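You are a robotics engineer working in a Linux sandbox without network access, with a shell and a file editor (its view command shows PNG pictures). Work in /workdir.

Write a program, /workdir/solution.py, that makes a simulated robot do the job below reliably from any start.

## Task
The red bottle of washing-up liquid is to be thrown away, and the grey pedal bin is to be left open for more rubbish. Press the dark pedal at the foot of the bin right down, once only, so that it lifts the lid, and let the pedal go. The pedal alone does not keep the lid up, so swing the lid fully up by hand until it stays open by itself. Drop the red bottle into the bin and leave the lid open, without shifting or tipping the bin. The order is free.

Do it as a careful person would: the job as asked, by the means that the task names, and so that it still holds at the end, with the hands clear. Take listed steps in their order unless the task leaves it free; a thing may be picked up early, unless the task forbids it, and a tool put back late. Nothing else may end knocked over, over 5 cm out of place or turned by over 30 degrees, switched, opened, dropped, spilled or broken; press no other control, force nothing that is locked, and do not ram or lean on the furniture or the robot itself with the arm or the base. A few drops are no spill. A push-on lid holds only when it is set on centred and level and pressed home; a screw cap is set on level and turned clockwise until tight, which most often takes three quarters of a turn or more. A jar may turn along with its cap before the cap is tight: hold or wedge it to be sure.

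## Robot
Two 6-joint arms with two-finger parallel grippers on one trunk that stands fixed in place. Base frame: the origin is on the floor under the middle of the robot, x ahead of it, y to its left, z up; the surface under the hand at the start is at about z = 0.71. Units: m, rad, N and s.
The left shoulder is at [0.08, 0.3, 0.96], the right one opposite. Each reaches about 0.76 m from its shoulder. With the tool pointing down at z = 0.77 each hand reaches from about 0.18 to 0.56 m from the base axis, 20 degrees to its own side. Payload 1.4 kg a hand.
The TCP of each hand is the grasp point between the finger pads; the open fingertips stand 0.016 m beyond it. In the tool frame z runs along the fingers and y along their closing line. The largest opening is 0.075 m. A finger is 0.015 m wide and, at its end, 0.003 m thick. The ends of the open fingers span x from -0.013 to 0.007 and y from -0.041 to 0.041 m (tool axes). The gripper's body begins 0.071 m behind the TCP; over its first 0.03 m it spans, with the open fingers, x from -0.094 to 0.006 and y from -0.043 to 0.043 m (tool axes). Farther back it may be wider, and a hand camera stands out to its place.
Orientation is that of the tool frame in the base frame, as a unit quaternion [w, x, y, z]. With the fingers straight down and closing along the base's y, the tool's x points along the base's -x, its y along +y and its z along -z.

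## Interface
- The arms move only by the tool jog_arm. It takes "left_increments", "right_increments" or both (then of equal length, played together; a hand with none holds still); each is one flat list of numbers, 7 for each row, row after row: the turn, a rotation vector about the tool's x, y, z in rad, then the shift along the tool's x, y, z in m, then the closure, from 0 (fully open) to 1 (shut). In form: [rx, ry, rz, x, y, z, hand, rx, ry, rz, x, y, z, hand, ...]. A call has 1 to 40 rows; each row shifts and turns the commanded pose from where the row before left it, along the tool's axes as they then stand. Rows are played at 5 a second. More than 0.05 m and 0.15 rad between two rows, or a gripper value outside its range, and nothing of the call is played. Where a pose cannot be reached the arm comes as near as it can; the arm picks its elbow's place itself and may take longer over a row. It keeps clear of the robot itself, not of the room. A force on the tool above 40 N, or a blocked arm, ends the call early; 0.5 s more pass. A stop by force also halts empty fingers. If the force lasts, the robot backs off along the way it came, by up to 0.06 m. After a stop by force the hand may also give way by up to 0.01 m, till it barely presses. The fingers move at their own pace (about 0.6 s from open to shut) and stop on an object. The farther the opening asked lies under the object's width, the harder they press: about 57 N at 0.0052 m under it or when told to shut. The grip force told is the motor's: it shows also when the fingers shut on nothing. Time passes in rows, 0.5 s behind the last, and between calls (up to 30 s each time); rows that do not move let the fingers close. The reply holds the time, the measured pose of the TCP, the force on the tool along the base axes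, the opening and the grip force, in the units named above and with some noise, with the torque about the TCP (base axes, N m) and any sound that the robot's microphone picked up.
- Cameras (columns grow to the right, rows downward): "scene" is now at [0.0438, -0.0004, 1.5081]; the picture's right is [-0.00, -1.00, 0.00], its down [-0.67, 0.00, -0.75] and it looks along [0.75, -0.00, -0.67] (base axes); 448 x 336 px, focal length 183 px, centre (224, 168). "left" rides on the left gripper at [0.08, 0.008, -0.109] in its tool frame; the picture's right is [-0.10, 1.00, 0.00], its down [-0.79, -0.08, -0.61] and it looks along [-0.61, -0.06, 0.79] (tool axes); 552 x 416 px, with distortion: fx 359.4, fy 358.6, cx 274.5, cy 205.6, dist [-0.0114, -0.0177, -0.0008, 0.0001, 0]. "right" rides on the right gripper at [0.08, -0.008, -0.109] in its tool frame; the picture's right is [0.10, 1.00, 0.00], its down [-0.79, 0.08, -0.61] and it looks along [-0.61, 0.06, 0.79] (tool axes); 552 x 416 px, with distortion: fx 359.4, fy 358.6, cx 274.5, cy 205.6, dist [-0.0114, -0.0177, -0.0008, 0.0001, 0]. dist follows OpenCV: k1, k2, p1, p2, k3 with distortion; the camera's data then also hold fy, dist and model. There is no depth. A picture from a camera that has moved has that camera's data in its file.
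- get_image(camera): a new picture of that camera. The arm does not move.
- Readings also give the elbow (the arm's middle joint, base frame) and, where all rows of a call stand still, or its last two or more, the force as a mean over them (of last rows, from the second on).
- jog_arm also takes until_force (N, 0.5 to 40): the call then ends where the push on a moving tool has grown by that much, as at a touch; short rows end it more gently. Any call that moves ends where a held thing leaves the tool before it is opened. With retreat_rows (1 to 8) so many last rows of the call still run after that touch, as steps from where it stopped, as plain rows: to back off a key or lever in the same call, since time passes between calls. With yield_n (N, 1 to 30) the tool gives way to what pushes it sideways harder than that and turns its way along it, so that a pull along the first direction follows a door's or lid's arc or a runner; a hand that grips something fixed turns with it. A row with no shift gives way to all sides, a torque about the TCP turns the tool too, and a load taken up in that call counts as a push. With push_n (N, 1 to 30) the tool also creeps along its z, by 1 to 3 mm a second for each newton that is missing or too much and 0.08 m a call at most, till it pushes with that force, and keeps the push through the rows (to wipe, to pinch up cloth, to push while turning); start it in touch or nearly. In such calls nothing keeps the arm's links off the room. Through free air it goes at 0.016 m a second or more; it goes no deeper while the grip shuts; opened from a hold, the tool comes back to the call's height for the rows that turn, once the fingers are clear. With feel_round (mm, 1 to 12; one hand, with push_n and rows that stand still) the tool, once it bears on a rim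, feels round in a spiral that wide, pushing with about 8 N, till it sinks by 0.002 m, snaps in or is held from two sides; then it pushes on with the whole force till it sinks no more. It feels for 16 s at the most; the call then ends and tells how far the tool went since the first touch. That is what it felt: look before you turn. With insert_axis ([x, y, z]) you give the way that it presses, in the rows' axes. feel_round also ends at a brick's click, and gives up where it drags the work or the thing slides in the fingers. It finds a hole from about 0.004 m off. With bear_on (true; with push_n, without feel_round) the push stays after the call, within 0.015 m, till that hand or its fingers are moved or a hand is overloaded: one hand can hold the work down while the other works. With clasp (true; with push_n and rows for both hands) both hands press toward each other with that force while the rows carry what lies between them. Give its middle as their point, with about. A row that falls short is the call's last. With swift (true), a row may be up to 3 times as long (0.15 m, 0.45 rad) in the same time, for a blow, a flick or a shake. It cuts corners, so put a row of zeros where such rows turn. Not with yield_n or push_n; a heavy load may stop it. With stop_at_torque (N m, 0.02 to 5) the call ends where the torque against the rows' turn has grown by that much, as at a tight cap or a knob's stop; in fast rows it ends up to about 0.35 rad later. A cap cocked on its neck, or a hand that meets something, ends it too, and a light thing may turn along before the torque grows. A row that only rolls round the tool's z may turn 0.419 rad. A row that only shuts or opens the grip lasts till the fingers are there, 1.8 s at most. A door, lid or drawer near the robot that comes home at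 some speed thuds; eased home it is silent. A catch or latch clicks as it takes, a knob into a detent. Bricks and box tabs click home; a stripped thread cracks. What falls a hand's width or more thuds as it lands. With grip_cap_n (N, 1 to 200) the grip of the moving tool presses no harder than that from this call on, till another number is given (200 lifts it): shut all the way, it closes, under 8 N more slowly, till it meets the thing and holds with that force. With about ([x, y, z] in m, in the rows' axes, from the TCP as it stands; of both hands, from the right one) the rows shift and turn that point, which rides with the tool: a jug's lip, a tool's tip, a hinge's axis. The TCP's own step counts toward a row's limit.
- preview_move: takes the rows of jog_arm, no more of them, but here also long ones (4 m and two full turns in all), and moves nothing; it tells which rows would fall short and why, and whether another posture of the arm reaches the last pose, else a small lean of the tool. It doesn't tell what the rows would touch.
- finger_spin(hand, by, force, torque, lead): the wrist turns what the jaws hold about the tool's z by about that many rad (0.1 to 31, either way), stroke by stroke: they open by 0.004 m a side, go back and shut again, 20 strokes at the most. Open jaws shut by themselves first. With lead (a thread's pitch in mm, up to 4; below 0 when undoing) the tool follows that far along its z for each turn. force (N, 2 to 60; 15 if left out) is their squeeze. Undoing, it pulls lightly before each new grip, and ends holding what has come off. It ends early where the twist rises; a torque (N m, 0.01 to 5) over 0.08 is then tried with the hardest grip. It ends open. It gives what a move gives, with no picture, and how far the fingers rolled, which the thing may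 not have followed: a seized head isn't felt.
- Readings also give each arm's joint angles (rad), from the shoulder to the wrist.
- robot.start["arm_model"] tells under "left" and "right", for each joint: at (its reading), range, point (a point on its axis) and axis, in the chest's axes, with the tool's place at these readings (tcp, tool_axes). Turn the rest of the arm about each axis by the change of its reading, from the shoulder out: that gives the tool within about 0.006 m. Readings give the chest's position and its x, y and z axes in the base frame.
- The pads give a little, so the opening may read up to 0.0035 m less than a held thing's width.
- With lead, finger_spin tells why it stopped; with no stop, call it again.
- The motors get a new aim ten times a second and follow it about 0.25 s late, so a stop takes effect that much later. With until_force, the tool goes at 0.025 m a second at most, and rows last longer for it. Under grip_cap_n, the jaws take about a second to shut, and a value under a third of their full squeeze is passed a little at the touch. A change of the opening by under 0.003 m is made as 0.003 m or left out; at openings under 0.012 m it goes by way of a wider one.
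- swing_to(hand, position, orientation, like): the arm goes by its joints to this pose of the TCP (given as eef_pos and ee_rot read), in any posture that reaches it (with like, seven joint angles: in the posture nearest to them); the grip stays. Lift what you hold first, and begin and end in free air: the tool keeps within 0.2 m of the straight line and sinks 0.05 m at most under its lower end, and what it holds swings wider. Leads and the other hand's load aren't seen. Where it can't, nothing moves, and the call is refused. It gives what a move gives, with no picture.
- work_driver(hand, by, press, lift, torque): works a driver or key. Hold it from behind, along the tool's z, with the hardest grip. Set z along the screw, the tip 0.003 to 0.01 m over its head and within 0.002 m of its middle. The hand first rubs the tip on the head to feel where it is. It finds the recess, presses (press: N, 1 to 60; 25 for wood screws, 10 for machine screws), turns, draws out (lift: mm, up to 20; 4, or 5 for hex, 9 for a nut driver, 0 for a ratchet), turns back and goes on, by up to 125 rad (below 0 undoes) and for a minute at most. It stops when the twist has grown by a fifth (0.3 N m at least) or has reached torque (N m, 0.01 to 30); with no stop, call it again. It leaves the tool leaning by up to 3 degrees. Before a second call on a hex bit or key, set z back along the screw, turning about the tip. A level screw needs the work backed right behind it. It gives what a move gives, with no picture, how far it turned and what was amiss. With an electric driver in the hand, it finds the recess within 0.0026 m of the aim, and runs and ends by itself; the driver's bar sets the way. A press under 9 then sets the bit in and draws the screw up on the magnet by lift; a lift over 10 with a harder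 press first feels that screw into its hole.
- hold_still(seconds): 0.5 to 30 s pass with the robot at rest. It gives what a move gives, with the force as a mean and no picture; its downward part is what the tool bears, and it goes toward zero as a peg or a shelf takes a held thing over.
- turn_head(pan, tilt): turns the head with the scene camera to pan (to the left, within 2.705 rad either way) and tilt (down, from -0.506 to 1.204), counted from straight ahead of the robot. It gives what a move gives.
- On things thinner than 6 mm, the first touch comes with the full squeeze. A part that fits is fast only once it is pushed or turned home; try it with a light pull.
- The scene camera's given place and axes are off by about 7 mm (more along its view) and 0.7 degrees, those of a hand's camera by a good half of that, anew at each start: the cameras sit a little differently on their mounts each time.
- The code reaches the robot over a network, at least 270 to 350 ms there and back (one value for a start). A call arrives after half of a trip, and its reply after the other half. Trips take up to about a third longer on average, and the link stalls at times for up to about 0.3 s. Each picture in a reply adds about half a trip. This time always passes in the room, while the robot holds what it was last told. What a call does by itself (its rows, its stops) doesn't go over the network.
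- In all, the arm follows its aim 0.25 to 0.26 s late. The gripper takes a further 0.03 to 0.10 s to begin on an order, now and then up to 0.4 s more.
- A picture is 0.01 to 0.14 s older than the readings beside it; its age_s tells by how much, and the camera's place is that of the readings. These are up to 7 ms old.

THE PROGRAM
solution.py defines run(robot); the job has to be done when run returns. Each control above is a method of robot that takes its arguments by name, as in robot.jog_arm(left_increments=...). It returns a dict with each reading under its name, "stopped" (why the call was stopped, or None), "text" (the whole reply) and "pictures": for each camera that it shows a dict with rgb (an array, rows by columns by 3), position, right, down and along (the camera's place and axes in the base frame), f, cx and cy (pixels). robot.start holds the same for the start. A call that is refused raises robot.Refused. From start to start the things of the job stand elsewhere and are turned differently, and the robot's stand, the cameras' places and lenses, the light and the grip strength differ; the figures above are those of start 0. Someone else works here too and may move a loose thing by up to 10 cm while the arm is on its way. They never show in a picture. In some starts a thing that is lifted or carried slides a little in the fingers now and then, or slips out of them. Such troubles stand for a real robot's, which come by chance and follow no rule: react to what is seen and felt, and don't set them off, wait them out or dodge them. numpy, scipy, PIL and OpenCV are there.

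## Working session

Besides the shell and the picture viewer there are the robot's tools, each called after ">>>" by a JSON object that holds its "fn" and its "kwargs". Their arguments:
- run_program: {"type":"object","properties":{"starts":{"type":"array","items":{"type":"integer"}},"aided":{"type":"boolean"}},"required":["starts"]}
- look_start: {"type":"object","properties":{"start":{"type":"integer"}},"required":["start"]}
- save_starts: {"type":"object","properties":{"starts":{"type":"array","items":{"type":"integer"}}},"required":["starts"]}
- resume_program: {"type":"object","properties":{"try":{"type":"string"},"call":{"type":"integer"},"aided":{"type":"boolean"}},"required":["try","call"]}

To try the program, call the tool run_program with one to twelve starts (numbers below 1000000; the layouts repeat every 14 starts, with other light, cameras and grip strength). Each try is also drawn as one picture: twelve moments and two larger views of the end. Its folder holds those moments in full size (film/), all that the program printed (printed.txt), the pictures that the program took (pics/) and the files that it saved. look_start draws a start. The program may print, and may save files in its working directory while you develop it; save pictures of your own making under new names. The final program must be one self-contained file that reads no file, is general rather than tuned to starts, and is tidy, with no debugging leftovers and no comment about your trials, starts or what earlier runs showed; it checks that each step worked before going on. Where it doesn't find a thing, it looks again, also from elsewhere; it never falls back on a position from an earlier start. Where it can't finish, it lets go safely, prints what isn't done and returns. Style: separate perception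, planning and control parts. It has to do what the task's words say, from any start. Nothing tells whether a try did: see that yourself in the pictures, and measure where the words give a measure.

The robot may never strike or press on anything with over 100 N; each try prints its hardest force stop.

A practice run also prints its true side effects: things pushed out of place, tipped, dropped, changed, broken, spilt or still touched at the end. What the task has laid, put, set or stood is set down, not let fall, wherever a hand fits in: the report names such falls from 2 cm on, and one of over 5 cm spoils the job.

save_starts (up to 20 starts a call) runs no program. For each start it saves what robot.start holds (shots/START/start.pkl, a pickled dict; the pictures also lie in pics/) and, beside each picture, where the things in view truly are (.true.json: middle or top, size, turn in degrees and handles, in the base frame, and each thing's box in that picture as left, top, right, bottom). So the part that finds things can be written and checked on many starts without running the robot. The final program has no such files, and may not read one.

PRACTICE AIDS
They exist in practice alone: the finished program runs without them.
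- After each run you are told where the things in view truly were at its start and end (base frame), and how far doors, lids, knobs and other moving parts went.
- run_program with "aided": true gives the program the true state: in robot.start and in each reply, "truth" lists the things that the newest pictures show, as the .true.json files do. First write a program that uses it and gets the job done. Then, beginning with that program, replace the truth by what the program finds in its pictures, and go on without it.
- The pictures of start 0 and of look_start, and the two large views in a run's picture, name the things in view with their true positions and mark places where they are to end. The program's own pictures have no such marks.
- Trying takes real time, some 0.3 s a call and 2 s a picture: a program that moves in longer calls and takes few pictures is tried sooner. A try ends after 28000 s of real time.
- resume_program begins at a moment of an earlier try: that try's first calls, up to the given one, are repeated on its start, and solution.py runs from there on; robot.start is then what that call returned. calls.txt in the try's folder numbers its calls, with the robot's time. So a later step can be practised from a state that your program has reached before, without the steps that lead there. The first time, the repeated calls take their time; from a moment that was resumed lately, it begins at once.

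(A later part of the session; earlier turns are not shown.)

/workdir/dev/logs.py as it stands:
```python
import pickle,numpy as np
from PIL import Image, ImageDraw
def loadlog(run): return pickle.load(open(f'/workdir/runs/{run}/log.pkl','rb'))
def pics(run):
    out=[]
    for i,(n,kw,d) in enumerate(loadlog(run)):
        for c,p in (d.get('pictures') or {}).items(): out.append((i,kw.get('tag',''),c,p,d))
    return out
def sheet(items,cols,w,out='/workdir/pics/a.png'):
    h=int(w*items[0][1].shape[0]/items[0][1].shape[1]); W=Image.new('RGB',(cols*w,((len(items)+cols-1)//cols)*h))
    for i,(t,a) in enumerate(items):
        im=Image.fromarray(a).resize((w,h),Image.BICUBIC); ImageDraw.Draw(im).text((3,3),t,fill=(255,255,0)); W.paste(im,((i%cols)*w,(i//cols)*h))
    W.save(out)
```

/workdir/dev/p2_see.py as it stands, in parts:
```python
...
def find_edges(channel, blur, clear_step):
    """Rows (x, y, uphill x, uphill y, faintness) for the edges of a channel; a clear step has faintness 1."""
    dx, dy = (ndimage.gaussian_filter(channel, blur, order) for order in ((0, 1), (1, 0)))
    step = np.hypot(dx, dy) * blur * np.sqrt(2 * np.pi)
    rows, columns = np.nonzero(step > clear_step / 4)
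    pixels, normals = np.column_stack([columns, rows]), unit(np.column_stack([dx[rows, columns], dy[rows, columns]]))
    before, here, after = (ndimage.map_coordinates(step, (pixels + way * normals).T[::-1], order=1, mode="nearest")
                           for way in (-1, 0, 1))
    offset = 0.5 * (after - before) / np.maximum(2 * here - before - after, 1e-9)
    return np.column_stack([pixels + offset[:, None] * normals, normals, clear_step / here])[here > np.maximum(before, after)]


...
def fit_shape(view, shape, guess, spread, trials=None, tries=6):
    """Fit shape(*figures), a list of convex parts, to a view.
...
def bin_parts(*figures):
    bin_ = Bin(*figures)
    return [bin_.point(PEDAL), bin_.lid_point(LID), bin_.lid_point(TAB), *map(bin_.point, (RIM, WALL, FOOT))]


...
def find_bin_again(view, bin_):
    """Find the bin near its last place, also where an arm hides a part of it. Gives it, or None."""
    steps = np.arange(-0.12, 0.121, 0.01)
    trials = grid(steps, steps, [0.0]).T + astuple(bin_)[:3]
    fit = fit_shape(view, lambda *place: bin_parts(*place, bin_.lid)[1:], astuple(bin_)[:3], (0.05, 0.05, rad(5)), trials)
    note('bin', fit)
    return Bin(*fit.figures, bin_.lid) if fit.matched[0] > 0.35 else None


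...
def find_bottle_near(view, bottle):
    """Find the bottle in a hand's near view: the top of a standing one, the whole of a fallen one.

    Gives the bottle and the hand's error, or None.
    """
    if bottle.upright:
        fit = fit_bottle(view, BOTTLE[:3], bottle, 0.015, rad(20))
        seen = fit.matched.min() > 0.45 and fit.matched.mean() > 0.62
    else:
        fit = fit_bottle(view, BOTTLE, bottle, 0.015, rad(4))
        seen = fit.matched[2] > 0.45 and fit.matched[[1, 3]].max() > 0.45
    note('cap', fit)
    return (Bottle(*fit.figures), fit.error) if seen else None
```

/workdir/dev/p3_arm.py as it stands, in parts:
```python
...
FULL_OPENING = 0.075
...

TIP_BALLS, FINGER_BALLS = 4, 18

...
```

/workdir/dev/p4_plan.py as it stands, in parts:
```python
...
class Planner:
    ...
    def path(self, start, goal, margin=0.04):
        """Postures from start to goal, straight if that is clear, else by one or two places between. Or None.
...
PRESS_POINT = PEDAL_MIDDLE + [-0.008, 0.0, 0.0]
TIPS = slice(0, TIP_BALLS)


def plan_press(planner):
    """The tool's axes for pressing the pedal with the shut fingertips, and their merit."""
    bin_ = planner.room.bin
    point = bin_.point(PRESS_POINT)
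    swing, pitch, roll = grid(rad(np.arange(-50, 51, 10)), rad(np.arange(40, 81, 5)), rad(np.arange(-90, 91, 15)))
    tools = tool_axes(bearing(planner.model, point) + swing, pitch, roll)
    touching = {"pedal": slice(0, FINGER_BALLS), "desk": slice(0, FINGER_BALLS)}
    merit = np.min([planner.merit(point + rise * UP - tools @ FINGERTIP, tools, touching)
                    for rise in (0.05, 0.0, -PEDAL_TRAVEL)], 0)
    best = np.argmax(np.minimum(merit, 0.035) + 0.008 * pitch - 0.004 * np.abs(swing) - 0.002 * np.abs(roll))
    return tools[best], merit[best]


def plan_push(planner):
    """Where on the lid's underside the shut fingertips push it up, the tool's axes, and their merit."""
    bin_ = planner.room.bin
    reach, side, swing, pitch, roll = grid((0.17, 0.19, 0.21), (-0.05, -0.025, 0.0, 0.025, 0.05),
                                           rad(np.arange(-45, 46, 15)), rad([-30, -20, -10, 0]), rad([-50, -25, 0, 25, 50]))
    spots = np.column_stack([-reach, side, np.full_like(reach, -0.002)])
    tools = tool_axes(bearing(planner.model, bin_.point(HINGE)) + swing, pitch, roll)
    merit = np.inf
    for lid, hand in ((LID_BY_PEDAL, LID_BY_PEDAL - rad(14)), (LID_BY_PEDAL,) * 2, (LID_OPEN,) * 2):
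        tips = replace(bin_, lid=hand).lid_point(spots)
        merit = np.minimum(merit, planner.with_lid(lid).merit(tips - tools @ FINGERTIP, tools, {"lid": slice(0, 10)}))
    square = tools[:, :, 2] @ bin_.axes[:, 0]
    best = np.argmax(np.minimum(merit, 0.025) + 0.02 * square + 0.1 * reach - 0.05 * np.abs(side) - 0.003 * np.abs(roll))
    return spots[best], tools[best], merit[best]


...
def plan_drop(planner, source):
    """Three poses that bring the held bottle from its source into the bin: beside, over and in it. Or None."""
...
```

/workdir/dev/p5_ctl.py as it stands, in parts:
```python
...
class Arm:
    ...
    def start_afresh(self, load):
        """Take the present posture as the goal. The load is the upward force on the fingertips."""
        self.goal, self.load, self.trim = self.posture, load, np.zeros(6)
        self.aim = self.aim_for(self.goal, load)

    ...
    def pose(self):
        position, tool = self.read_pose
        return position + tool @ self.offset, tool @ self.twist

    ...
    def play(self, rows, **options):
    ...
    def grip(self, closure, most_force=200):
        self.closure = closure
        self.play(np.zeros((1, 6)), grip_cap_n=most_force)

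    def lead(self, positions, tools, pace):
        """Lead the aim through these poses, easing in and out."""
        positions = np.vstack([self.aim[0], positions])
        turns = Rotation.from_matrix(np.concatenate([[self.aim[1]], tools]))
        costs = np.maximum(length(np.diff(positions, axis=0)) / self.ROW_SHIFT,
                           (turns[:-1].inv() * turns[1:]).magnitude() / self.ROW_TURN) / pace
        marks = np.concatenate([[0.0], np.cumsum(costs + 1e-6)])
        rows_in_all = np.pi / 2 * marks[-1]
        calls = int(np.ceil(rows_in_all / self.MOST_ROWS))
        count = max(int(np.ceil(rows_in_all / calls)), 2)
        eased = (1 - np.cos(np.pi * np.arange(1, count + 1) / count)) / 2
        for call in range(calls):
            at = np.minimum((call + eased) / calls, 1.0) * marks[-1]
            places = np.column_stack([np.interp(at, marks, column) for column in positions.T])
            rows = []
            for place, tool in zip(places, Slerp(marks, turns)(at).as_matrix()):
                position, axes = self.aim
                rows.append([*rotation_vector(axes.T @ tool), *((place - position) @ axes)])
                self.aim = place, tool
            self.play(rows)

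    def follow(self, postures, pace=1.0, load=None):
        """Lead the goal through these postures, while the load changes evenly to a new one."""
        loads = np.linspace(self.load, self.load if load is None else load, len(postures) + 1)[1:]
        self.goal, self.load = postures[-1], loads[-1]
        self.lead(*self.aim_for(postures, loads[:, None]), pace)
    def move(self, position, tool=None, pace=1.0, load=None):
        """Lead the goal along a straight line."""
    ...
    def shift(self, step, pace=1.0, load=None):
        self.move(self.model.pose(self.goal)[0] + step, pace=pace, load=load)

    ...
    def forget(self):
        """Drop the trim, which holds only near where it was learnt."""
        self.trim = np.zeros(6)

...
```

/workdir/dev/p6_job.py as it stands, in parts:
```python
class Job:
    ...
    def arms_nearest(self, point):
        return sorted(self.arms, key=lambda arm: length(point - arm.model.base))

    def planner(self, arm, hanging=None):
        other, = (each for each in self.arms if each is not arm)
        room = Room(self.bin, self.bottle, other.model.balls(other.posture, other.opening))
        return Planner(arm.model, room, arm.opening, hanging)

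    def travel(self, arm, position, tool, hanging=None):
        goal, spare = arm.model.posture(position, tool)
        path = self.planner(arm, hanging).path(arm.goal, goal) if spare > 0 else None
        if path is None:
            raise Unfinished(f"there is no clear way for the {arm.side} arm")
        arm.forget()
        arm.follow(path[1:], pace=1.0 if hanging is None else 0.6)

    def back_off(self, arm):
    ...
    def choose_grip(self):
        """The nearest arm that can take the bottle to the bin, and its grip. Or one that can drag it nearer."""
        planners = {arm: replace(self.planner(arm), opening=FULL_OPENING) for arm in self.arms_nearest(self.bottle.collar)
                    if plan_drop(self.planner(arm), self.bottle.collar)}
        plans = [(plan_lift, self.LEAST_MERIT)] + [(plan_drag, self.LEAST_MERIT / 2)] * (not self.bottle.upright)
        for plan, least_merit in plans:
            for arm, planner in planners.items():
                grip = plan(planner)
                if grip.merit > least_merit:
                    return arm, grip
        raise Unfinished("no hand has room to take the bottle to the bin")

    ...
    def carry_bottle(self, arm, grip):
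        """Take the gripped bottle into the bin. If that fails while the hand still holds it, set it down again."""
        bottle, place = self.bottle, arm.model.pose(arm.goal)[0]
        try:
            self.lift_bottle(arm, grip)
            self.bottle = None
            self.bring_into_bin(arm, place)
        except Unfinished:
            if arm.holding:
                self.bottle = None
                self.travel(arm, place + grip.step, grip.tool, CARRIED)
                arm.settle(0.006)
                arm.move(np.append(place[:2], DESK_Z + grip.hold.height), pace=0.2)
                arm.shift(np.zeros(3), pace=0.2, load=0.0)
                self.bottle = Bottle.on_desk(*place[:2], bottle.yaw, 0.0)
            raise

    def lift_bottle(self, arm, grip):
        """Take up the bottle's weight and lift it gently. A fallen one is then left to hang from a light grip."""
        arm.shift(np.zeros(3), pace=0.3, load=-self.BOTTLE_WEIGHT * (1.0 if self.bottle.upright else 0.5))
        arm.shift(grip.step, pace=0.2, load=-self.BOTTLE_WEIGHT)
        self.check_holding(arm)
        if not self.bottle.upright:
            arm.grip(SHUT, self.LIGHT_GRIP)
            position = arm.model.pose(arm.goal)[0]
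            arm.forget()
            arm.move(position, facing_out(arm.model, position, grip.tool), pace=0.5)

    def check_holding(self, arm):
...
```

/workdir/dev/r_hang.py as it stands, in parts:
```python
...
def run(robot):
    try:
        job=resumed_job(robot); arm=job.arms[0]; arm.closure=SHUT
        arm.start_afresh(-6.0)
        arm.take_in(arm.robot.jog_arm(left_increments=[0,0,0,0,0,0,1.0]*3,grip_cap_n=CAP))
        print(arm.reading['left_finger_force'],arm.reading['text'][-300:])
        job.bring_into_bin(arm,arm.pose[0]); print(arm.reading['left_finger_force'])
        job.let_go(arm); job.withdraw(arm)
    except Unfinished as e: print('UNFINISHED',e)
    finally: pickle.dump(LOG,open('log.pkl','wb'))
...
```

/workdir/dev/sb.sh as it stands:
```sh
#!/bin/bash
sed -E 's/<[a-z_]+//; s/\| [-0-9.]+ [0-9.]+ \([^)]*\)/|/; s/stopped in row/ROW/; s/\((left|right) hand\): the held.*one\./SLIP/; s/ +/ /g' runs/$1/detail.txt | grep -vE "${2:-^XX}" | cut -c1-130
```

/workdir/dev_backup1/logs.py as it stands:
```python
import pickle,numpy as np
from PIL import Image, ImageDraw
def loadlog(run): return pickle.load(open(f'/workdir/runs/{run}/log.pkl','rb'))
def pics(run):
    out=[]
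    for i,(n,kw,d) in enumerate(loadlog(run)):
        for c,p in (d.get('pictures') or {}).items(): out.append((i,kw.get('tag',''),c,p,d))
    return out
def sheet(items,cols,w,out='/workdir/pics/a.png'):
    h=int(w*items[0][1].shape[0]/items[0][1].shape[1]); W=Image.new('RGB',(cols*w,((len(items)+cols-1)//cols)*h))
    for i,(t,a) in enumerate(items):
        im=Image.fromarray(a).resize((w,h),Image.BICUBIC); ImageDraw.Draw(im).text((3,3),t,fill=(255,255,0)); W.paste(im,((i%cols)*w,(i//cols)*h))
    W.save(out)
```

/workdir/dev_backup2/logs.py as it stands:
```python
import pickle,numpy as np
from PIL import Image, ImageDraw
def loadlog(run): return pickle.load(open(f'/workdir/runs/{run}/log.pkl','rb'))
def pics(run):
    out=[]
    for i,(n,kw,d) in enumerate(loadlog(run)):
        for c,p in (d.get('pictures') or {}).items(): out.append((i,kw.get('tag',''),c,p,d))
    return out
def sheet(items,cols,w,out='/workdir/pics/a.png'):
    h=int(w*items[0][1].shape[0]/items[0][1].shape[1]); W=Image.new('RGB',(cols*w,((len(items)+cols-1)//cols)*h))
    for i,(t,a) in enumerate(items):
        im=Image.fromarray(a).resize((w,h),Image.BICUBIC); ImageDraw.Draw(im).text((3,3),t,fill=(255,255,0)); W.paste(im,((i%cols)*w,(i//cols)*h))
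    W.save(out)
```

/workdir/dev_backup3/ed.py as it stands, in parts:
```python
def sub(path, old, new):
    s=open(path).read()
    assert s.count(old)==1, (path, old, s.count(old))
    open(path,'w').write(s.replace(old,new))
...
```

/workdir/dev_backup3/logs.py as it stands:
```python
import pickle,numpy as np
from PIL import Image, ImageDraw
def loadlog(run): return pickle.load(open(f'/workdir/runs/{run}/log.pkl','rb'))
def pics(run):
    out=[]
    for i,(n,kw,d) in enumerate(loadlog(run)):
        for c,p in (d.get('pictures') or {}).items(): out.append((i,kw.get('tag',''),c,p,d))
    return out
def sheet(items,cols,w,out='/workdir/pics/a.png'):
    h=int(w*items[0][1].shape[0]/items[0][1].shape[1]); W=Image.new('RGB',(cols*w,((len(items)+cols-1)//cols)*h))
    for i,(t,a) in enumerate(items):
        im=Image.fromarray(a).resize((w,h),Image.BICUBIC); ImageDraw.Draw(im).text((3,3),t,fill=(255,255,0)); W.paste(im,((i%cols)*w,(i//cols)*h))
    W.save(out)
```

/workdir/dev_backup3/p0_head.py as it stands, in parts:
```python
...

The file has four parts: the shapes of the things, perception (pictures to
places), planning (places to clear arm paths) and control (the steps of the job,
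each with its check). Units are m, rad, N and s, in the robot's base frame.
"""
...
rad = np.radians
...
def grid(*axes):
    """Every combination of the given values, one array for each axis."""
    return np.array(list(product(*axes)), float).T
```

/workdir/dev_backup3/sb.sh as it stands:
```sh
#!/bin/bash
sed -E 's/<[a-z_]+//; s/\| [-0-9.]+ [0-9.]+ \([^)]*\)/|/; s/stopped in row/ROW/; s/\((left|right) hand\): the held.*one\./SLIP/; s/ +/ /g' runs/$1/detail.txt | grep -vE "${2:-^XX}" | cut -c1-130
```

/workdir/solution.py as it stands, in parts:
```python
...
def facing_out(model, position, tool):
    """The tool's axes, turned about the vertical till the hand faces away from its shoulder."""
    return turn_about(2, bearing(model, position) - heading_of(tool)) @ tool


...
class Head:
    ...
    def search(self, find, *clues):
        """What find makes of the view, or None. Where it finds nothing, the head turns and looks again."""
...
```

```bash
cd /workdir && F='s/ off [-0-9,]+//; s/_bottle//; s/bring_into_bin/bring/'; dev/sb.sh 018_start71 | grep -E 'lift|bring|travel|let_go' | sed -E "$F" | tail -16 | cut -c1-110; python3 - <<'EOF'
import sys; sys.path.insert(0,'dev')
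from logs import *
L=loadlog('018_start68')
for i in (99,114,115,122,129,133):
    d=L[i][2]; print(i,d['left_eef_pos'],d['left_joint angles'],[l for l in d['text'].split('\n') if 'reach' in l or 'short' in l])
EOF
```

```text
59 travel l 127.9 274,331,981 miss -4,-1,-1 L0.0 F 2,-1,1 w 0 | ('462,228,823', 0) 
63 travel l 134.9 369,249,931 miss -2,-1,-1 L0.0 F 6,2,1 w 75 | ('462,228,823', 0) 
73 lift l 153.5 475,227,908 miss -6,2,-7 L-6.2 F 0,1,-7 w 28 | ('463,224,826', 1) 
74 lift l 157.6 478,227,986 miss -9,2,-10 L-6.2 F 0,-1,-8 w 28 | ('467,223,903', 1) 
75 travel l 163.2 468,217,1320 miss 3,-3,-8 L-6.2 F -1,1,-10 w 28 | ('482,208,1242', 19) 
77 bring l 166.2 467,215,1319 miss 3,-1,-7 L-6.2 F -1,0,-6 w 28 | ('480,207,1240', 19) 
78 bring l 167.4 468,215,1316 miss 3,0,-4 L-6.2 F 0,1,-1 w 28 | ('480,207,1237', 18) 
79 bring l 173.1 523,-62,1320 miss 7,-14,-8 L-6.2 F 2,-1,-2 w 28 | ('530,-84,1240', 18) 
80 bring l 174.3 527,-68,1309 miss 3,-8,3 L-6.2 F 2,0,-2 w 28 | ('532,-89,1227', 17) 
81 bring l 175.6 525,-73,1299 miss 5,-3,13 L-6.2 F -3,3,-8 w 28 | ('528,-92,1216', 15) 
82 bring l 176.8 523,-72,1306 miss 7,-4,6 L-6.2 F -3,3,-6 w 28 | ('528,-93,1225', 16) 
83 bring l 178.1 525,-71,1303 miss 6,-4,9 L-6.2 F -3,2,-7 w 28 | ('529,-94,1220', 15) 
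84 bring l 181.1 543,-88,1188 miss 3,0,4 L-6.2 F 2,-1,-3 w 28 | ('532,-98,1102', 4) 
85 let_go l 182.4 543,-89,1235 miss 3,0,-43 L-6.2 F 5,-5,2 w 75 | ('585,-140,841', 31) thud
86 let_go l 184.2 543,-89,1235 miss 3,0,-43 L-6.2 F 3,-3,1 w 75 | ('585,-140,841', 31) 
88 travel l 190.8 276,330,980 miss -6,0,0 L0.0 F 3,-1,1 w 75 | ('585,-140,841', 31) 
99 [0.579, 0.1369, 0.9388] [0.271, 1.127, 0.0, 0.264, 1.36, 1.344, -0.443] ["left hand out of reach, approached as far as the arm can: row 12 (row 12: the arm can't take that pose from this posture; short by 0.006 m and 0.0 rad)"]
114 [0.5643, 0.1512, 0.769] [0.316, 1.398, 0.0, 0.386, 1.22, 1.56, -0.401] ["left hand out of reach, approached as far as the arm can: row 5 (row 5: the arm can't take that pose from this posture; short by 0.005 m and 0.0 rad)"]
115 [0.5655, 0.1503, 0.7672] [0.318, 1.436, 0.0, 0.312, 1.253, 1.56, -0.401] ["left hand out of reach, approached as far as the arm can: row 1 (row 1: the arm can't take that pose from this posture; short by 0.004 m and 0.0 rad)"]
122 [0.5446, 0.1507, 0.8044] [0.328, 1.386, 0.0, 0.272, 1.407, 1.562, -0.389] ["left hand out of reach, approached as far as the arm can: row 6 (row 6: the arm can't take that pose from this posture; short by 0.008 m and 0.0 rad)"]
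129 [0.5723, 0.1583, 0.7985] [0.3, 1.361, 0.0, 0.34, 1.267, 1.55, -0.456] ["left hand out of reach, approached as far as the arm can: row 9 (row 9: the arm can't take that pose from this posture; short by 0.006 m and 0.0 rad)"]
133 [0.579, 0.1461, 0.7642] [0.314, 1.445, 0.0, 0.307, 1.194, 1.546, -0.431] ["left hand out of reach, approached as far as the arm can: row 7 (row 7: the arm can't take that pose from this posture; short by 0.01 m and 0.0 rad)"]
```

```bash
cd /workdir && python3 - <<'EOF'
import sys; sys.path.insert(0,'dev')
from ed import *
sub('dev/p5_ctl.py','''        for call in range(calls):
            at =''','''        cut_short = False
        for call in range(calls):
            at =''')
sub('dev/p5_ctl.py','''            self.play(rows)

    def follow''','''            self.play(rows)
            cut_short |= "out of reach" in self.reading["text"]
        if cut_short:
            self.start_afresh(self.load)

    def follow''')
sub('dev/p5_ctl.py','''"""Lead the aim through these poses, easing in and out."""''','''"""Lead the aim through these poses, easing in and out. If the robot cuts it short, go on from there."""''')
sub('dev/p6_job.py','''        arm.shift(np.zeros(3), pace=0.3, load=-self.BOTTLE_WEIGHT * (1.0 if self.bottle.upright else 0.5))
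        arm.shift(grip.step, pace=0.2, load=-self.BOTTLE_WEIGHT)
''','''        lifted = arm.model.pose(arm.goal)[0] + grip.step
        arm.shift(np.zeros(3), pace=0.3, load=-self.BOTTLE_WEIGHT * (1.0 if self.bottle.upright else 0.5))
        arm.move(lifted, pace=0.2, load=-self.BOTTLE_WEIGHT)
''')
sub('dev/p6_job.py','''            position = arm.model.pose(arm.goal)[0]
            arm.forget()
            arm.move(position, facing_out(arm.model, position, grip.tool), pace=0.5)
''','''            arm.forget()
            arm.move(lifted, facing_out(arm.model, lifted, grip.tool), pace=0.5)
''')
sub('dev/p2_see.py','fit.matched[[1, 3]].max() > 0.45','fit.matched[[0, 1, 3]].max() > 0.45')
EOF
sed -i 's/^CAP=20/CAPN=11/; s/grip_cap_n=CAP)/grip_cap_n=CAPN)/; s/,arm.reading\[.text.\]\[-300:\]//; s/start_afresh(-6.0)/start_afresh(-6.2)/' dev/r_hang.py; dev/mkr.sh 018_start60 r_hang.py; tail -12 solution.py | cut -c1-120
```

```text
# dev only: resumed with the bottle lifted; try a light grip
def run(robot):
    try:
        job=resumed_job(robot); arm=job.arms[0]; arm.closure=SHUT
        arm.start_afresh(-6.2)
        arm.take_in(arm.robot.jog_arm(left_increments=[0,0,0,0,0,0,1.0]*3,grip_cap_n=CAPN))
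        print(arm.reading['left_finger_force'])
        job.bring_into_bin(arm,arm.pose[0]); print(arm.reading['left_finger_force'])
        job.let_go(arm); job.withdraw(arm)
    except Unfinished as e: print('UNFINISHED',e)
    finally: pickle.dump(LOG,open('log.pkl','wb'))
CAPN=11
```

>>> {"fn": "resume_program", "kwargs": {"try": "018_start60", "call": 190, "aided": true}}

```text
start 60: the program ran to its end; ended at 425 s after 5 calls; force stops 0; side effects: none; picture: runs/019_start60/film.png
truly, at the start (base frame, m): pedal middle [0.4, -0.1, 0.749], turned to -0.0 degrees (shut 0.0, open 6.0); pedal bin lid middle [0.549, -0.1, 1.073], turned to -0.0 degrees (shut 0.0, open 94.0); washing-up liquid middle [0.466, 0.152, 0.822], turned -112.0 degrees; pedal bin middle [0.55, -0.1, 0.882], turned -90.0 degrees; black tin lid middle [0.558, -0.385, 0.727], turned -90.0 degrees; black polish tin middle [0.558, -0.385, 0.719], turned -90.0 degrees; nail brush middle [0.56, -0.495, 0.727], turned -102.0 degrees; right desk drawer middle [0.411, -0.49, 0.615], slid to 0.0 (shut 0.0, open 0.26); sticker middle [0.712, -0.23, 0.71], turned -80.0 degrees; sponge middle [0.558, -0.615, 0.726]; left desk drawer middle [0.411, 0.01, 0.615], slid to 0.0 (shut 0.0, open 0.26); right trainer middle [0.762, 0.139, 0.758], turned -29.0 degrees; yellow toothbrush middle [0.757, -0.114, 0.718], turned 20.0 degrees
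truly, at the end (base frame, m): pedal middle [0.4, -0.1, 0.749], turned to -0.0 degrees (shut 0.0, open 6.0); pedal bin lid middle [0.698, -0.1, 1.184], turned to 94.0 degrees (shut 0.0, open 94.0); washing-up liquid middle [0.462, 0.093, 0.735], turned -80.0 degrees; pedal bin middle [0.55, -0.1, 0.882], turned -90.0 degrees; black tin lid middle [0.558, -0.385, 0.727], turned -90.0 degrees; black polish tin middle [0.558, -0.385, 0.719], turned -90.0 degrees; nail brush middle [0.56, -0.495, 0.727], turned -102.0 degrees; right desk drawer middle [0.411, -0.49, 0.615], slid to 0.0 (shut 0.0, open 0.26)
truly, parts that move: pedal turns from 0 (shut) to 6 (open) degrees: -0 at the start, -0 to 6.5 on the way, -0 at the end; pedal bin lid turns from 0 (shut) to 94 (open) degrees: -0 at the start, -0 to 94 on the way, 94 at the end; right desk drawer slides from 0 (shut) to 260 (open) mm: 0 at the start, 0 to 0 on the way, 0 at the end; left desk drawer slides from 0 (shut) to 260 (open) mm: 0 at the start, 0 to 0 on the way, 0 at the end
12.5
UNFINISHED the left arm was stopped: stopped in row 37 (left hand): the held thing left the tool; the commanded pose is now the measured one
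```

```bash
cd /workdir && cat > dev/final.sh <<'EOF'
#!/bin/bash
cd /workdir/dev
cat p[0-6]*.py | grep -vE "^\s+(note|show)\(" | python3 -c "
import sys,re
s=sys.stdin.read()
s=re.sub(r'\n{4,}','\n\n\n',s)
s=re.sub(r'([^\n])\n\n(# -----|@dataclass|class |def )',r'\1\n\n\n\2',s)
s=re.sub(r'(# -----[^\n]*)\n\n\n',r'\1\n\n',s)
sys.stdout.write(s.rstrip()+'\n')" > ../solution.py
python3 -m py_compile ../solution.py
EOF
chmod +x dev/final.sh; dev/final.sh; python3 - <<'EOF'
import ast,re,collections
s=open('/workdir/solution.py').read(); t=ast.parse(s)
names=collections.Counter(re.findall(r'[A-Za-z_]\w*',s))
for n in ast.walk(t):
    ids=[]
    if isinstance(n,(ast.FunctionDef,ast.ClassDef)): ids=[n.name]
    elif isinstance(n,ast.Name) and isinstance(n.ctx,ast.Store): ids=[n.id]
    elif isinstance(n,ast.alias): ids=[n.asname or n.name]
    elif isinstance(n,ast.Attribute) and isinstance(n.ctx,ast.Store): ids=[n.attr]
    for i in ids:
        if names[i]<2: print('unused',i)
print(len(s.split('\n')),[ (i+1,len(l)) for i,l in enumerate(s.split('\n')) if len(l)>120])
print([l for l in s.split('\n') if re.search(r'truth|note\(|show\(|open\(|pickle',l)])
EOF
```

```text
unused run
unused TIPS
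1352 [(238, 126), (336, 122), (699, 124), (707, 121), (1260, 122)]
['    def lid_open(self):', '        self.check_lid_open()', '        self.check_lid_open()', '    def check_lid_open(self):']
```

```bash
cd /workdir && python3 - <<'EOF'
import sys; sys.path.insert(0,'dev')
from ed import *
sub('dev/p4_plan.py','TIPS = slice(0, TIP_BALLS)\n','')
sub('dev/p3_arm.py','TIP_BALLS, FINGER_BALLS = 4, 18','FINGERTIPS, FINGERS = slice(0, 10), slice(0, 18)    # of those balls')
s=open('dev/p4_plan.py').read().replace('slice(0, FINGER_BALLS)','FINGERS').replace('slice(0, 10)','FINGERTIPS'); open('dev/p4_plan.py','w').write(s)
sub('dev/p2_see.py','''    return np.column_stack([pixels + offset[:, None] * normals, normals, clear_step / here])[here > np.maximum(before, after)]
''','''    edges = np.column_stack([pixels + offset[:, None] * normals, normals, clear_step / here])
    return edges[here > np.maximum(before, after)]
''')
sub('dev/p2_see.py','''    trials = grid(steps, steps, [0.0]).T + astuple(bin_)[:3]
    fit = fit_shape(view, lambda *place: bin_parts(*place, bin_.lid)[1:], astuple(bin_)[:3], (0.05, 0.05, rad(5)), trials)
''','''    last = astuple(bin_)[:3]
    trials = grid(steps, steps, [0.0]).T + last
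    fit = fit_shape(view, lambda *place: bin_parts(*place, bin_.lid)[1:], last, (0.05, 0.05, rad(5)), trials)
''')
sub('dev/p4_plan.py','''                                           rad(np.arange(-45, 46, 15)), rad([-30, -20, -10, 0]), rad([-50, -25, 0, 25, 50]))''','''                                           rad(np.arange(-45, 46, 15)), rad([-30, -20, -10, 0]),
                                           rad([-50, -25, 0, 25, 50]))''')
sub('dev/p4_plan.py','''    best = np.argmax(np.minimum(merit, 0.025) + 0.02 * square + 0.1 * reach - 0.05 * np.abs(side) - 0.003 * np.abs(roll))
''','''    awkward = 0.05 * np.abs(side) + 0.003 * np.abs(roll) - 0.02 * square - 0.1 * reach
    best = np.argmax(np.minimum(merit, 0.025) - awkward)
''')
sub('dev/p6_job.py','''        planners = {arm: replace(self.planner(arm), opening=FULL_OPENING) for arm in self.arms_nearest(self.bottle.collar)
                    if plan_drop(self.planner(arm), self.bottle.collar)}
''','''        collar = self.bottle.collar
        planners = {arm: replace(self.planner(arm), opening=FULL_OPENING)
                    for arm in self.arms_nearest(collar) if plan_drop(self.planner(arm), collar)}
''')
sub('dev/p0_head.py','''The file has four parts: the shapes of the things, perception (pictures to
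places), planning (places to clear arm paths) and control (the steps of the job,
each with its check). Units are m, rad, N and s, in the robot's base frame.''','''The file has four parts: the shapes of the things, perception (pictures to
places), planning (places to clear arm paths) and control (the steps of the job,
each with its check). Units are m, rad, N and s, in the robot's base frame.''')
EOF
dev/final.sh; awk 'length>120' solution.py
```

```text
(no output)
```

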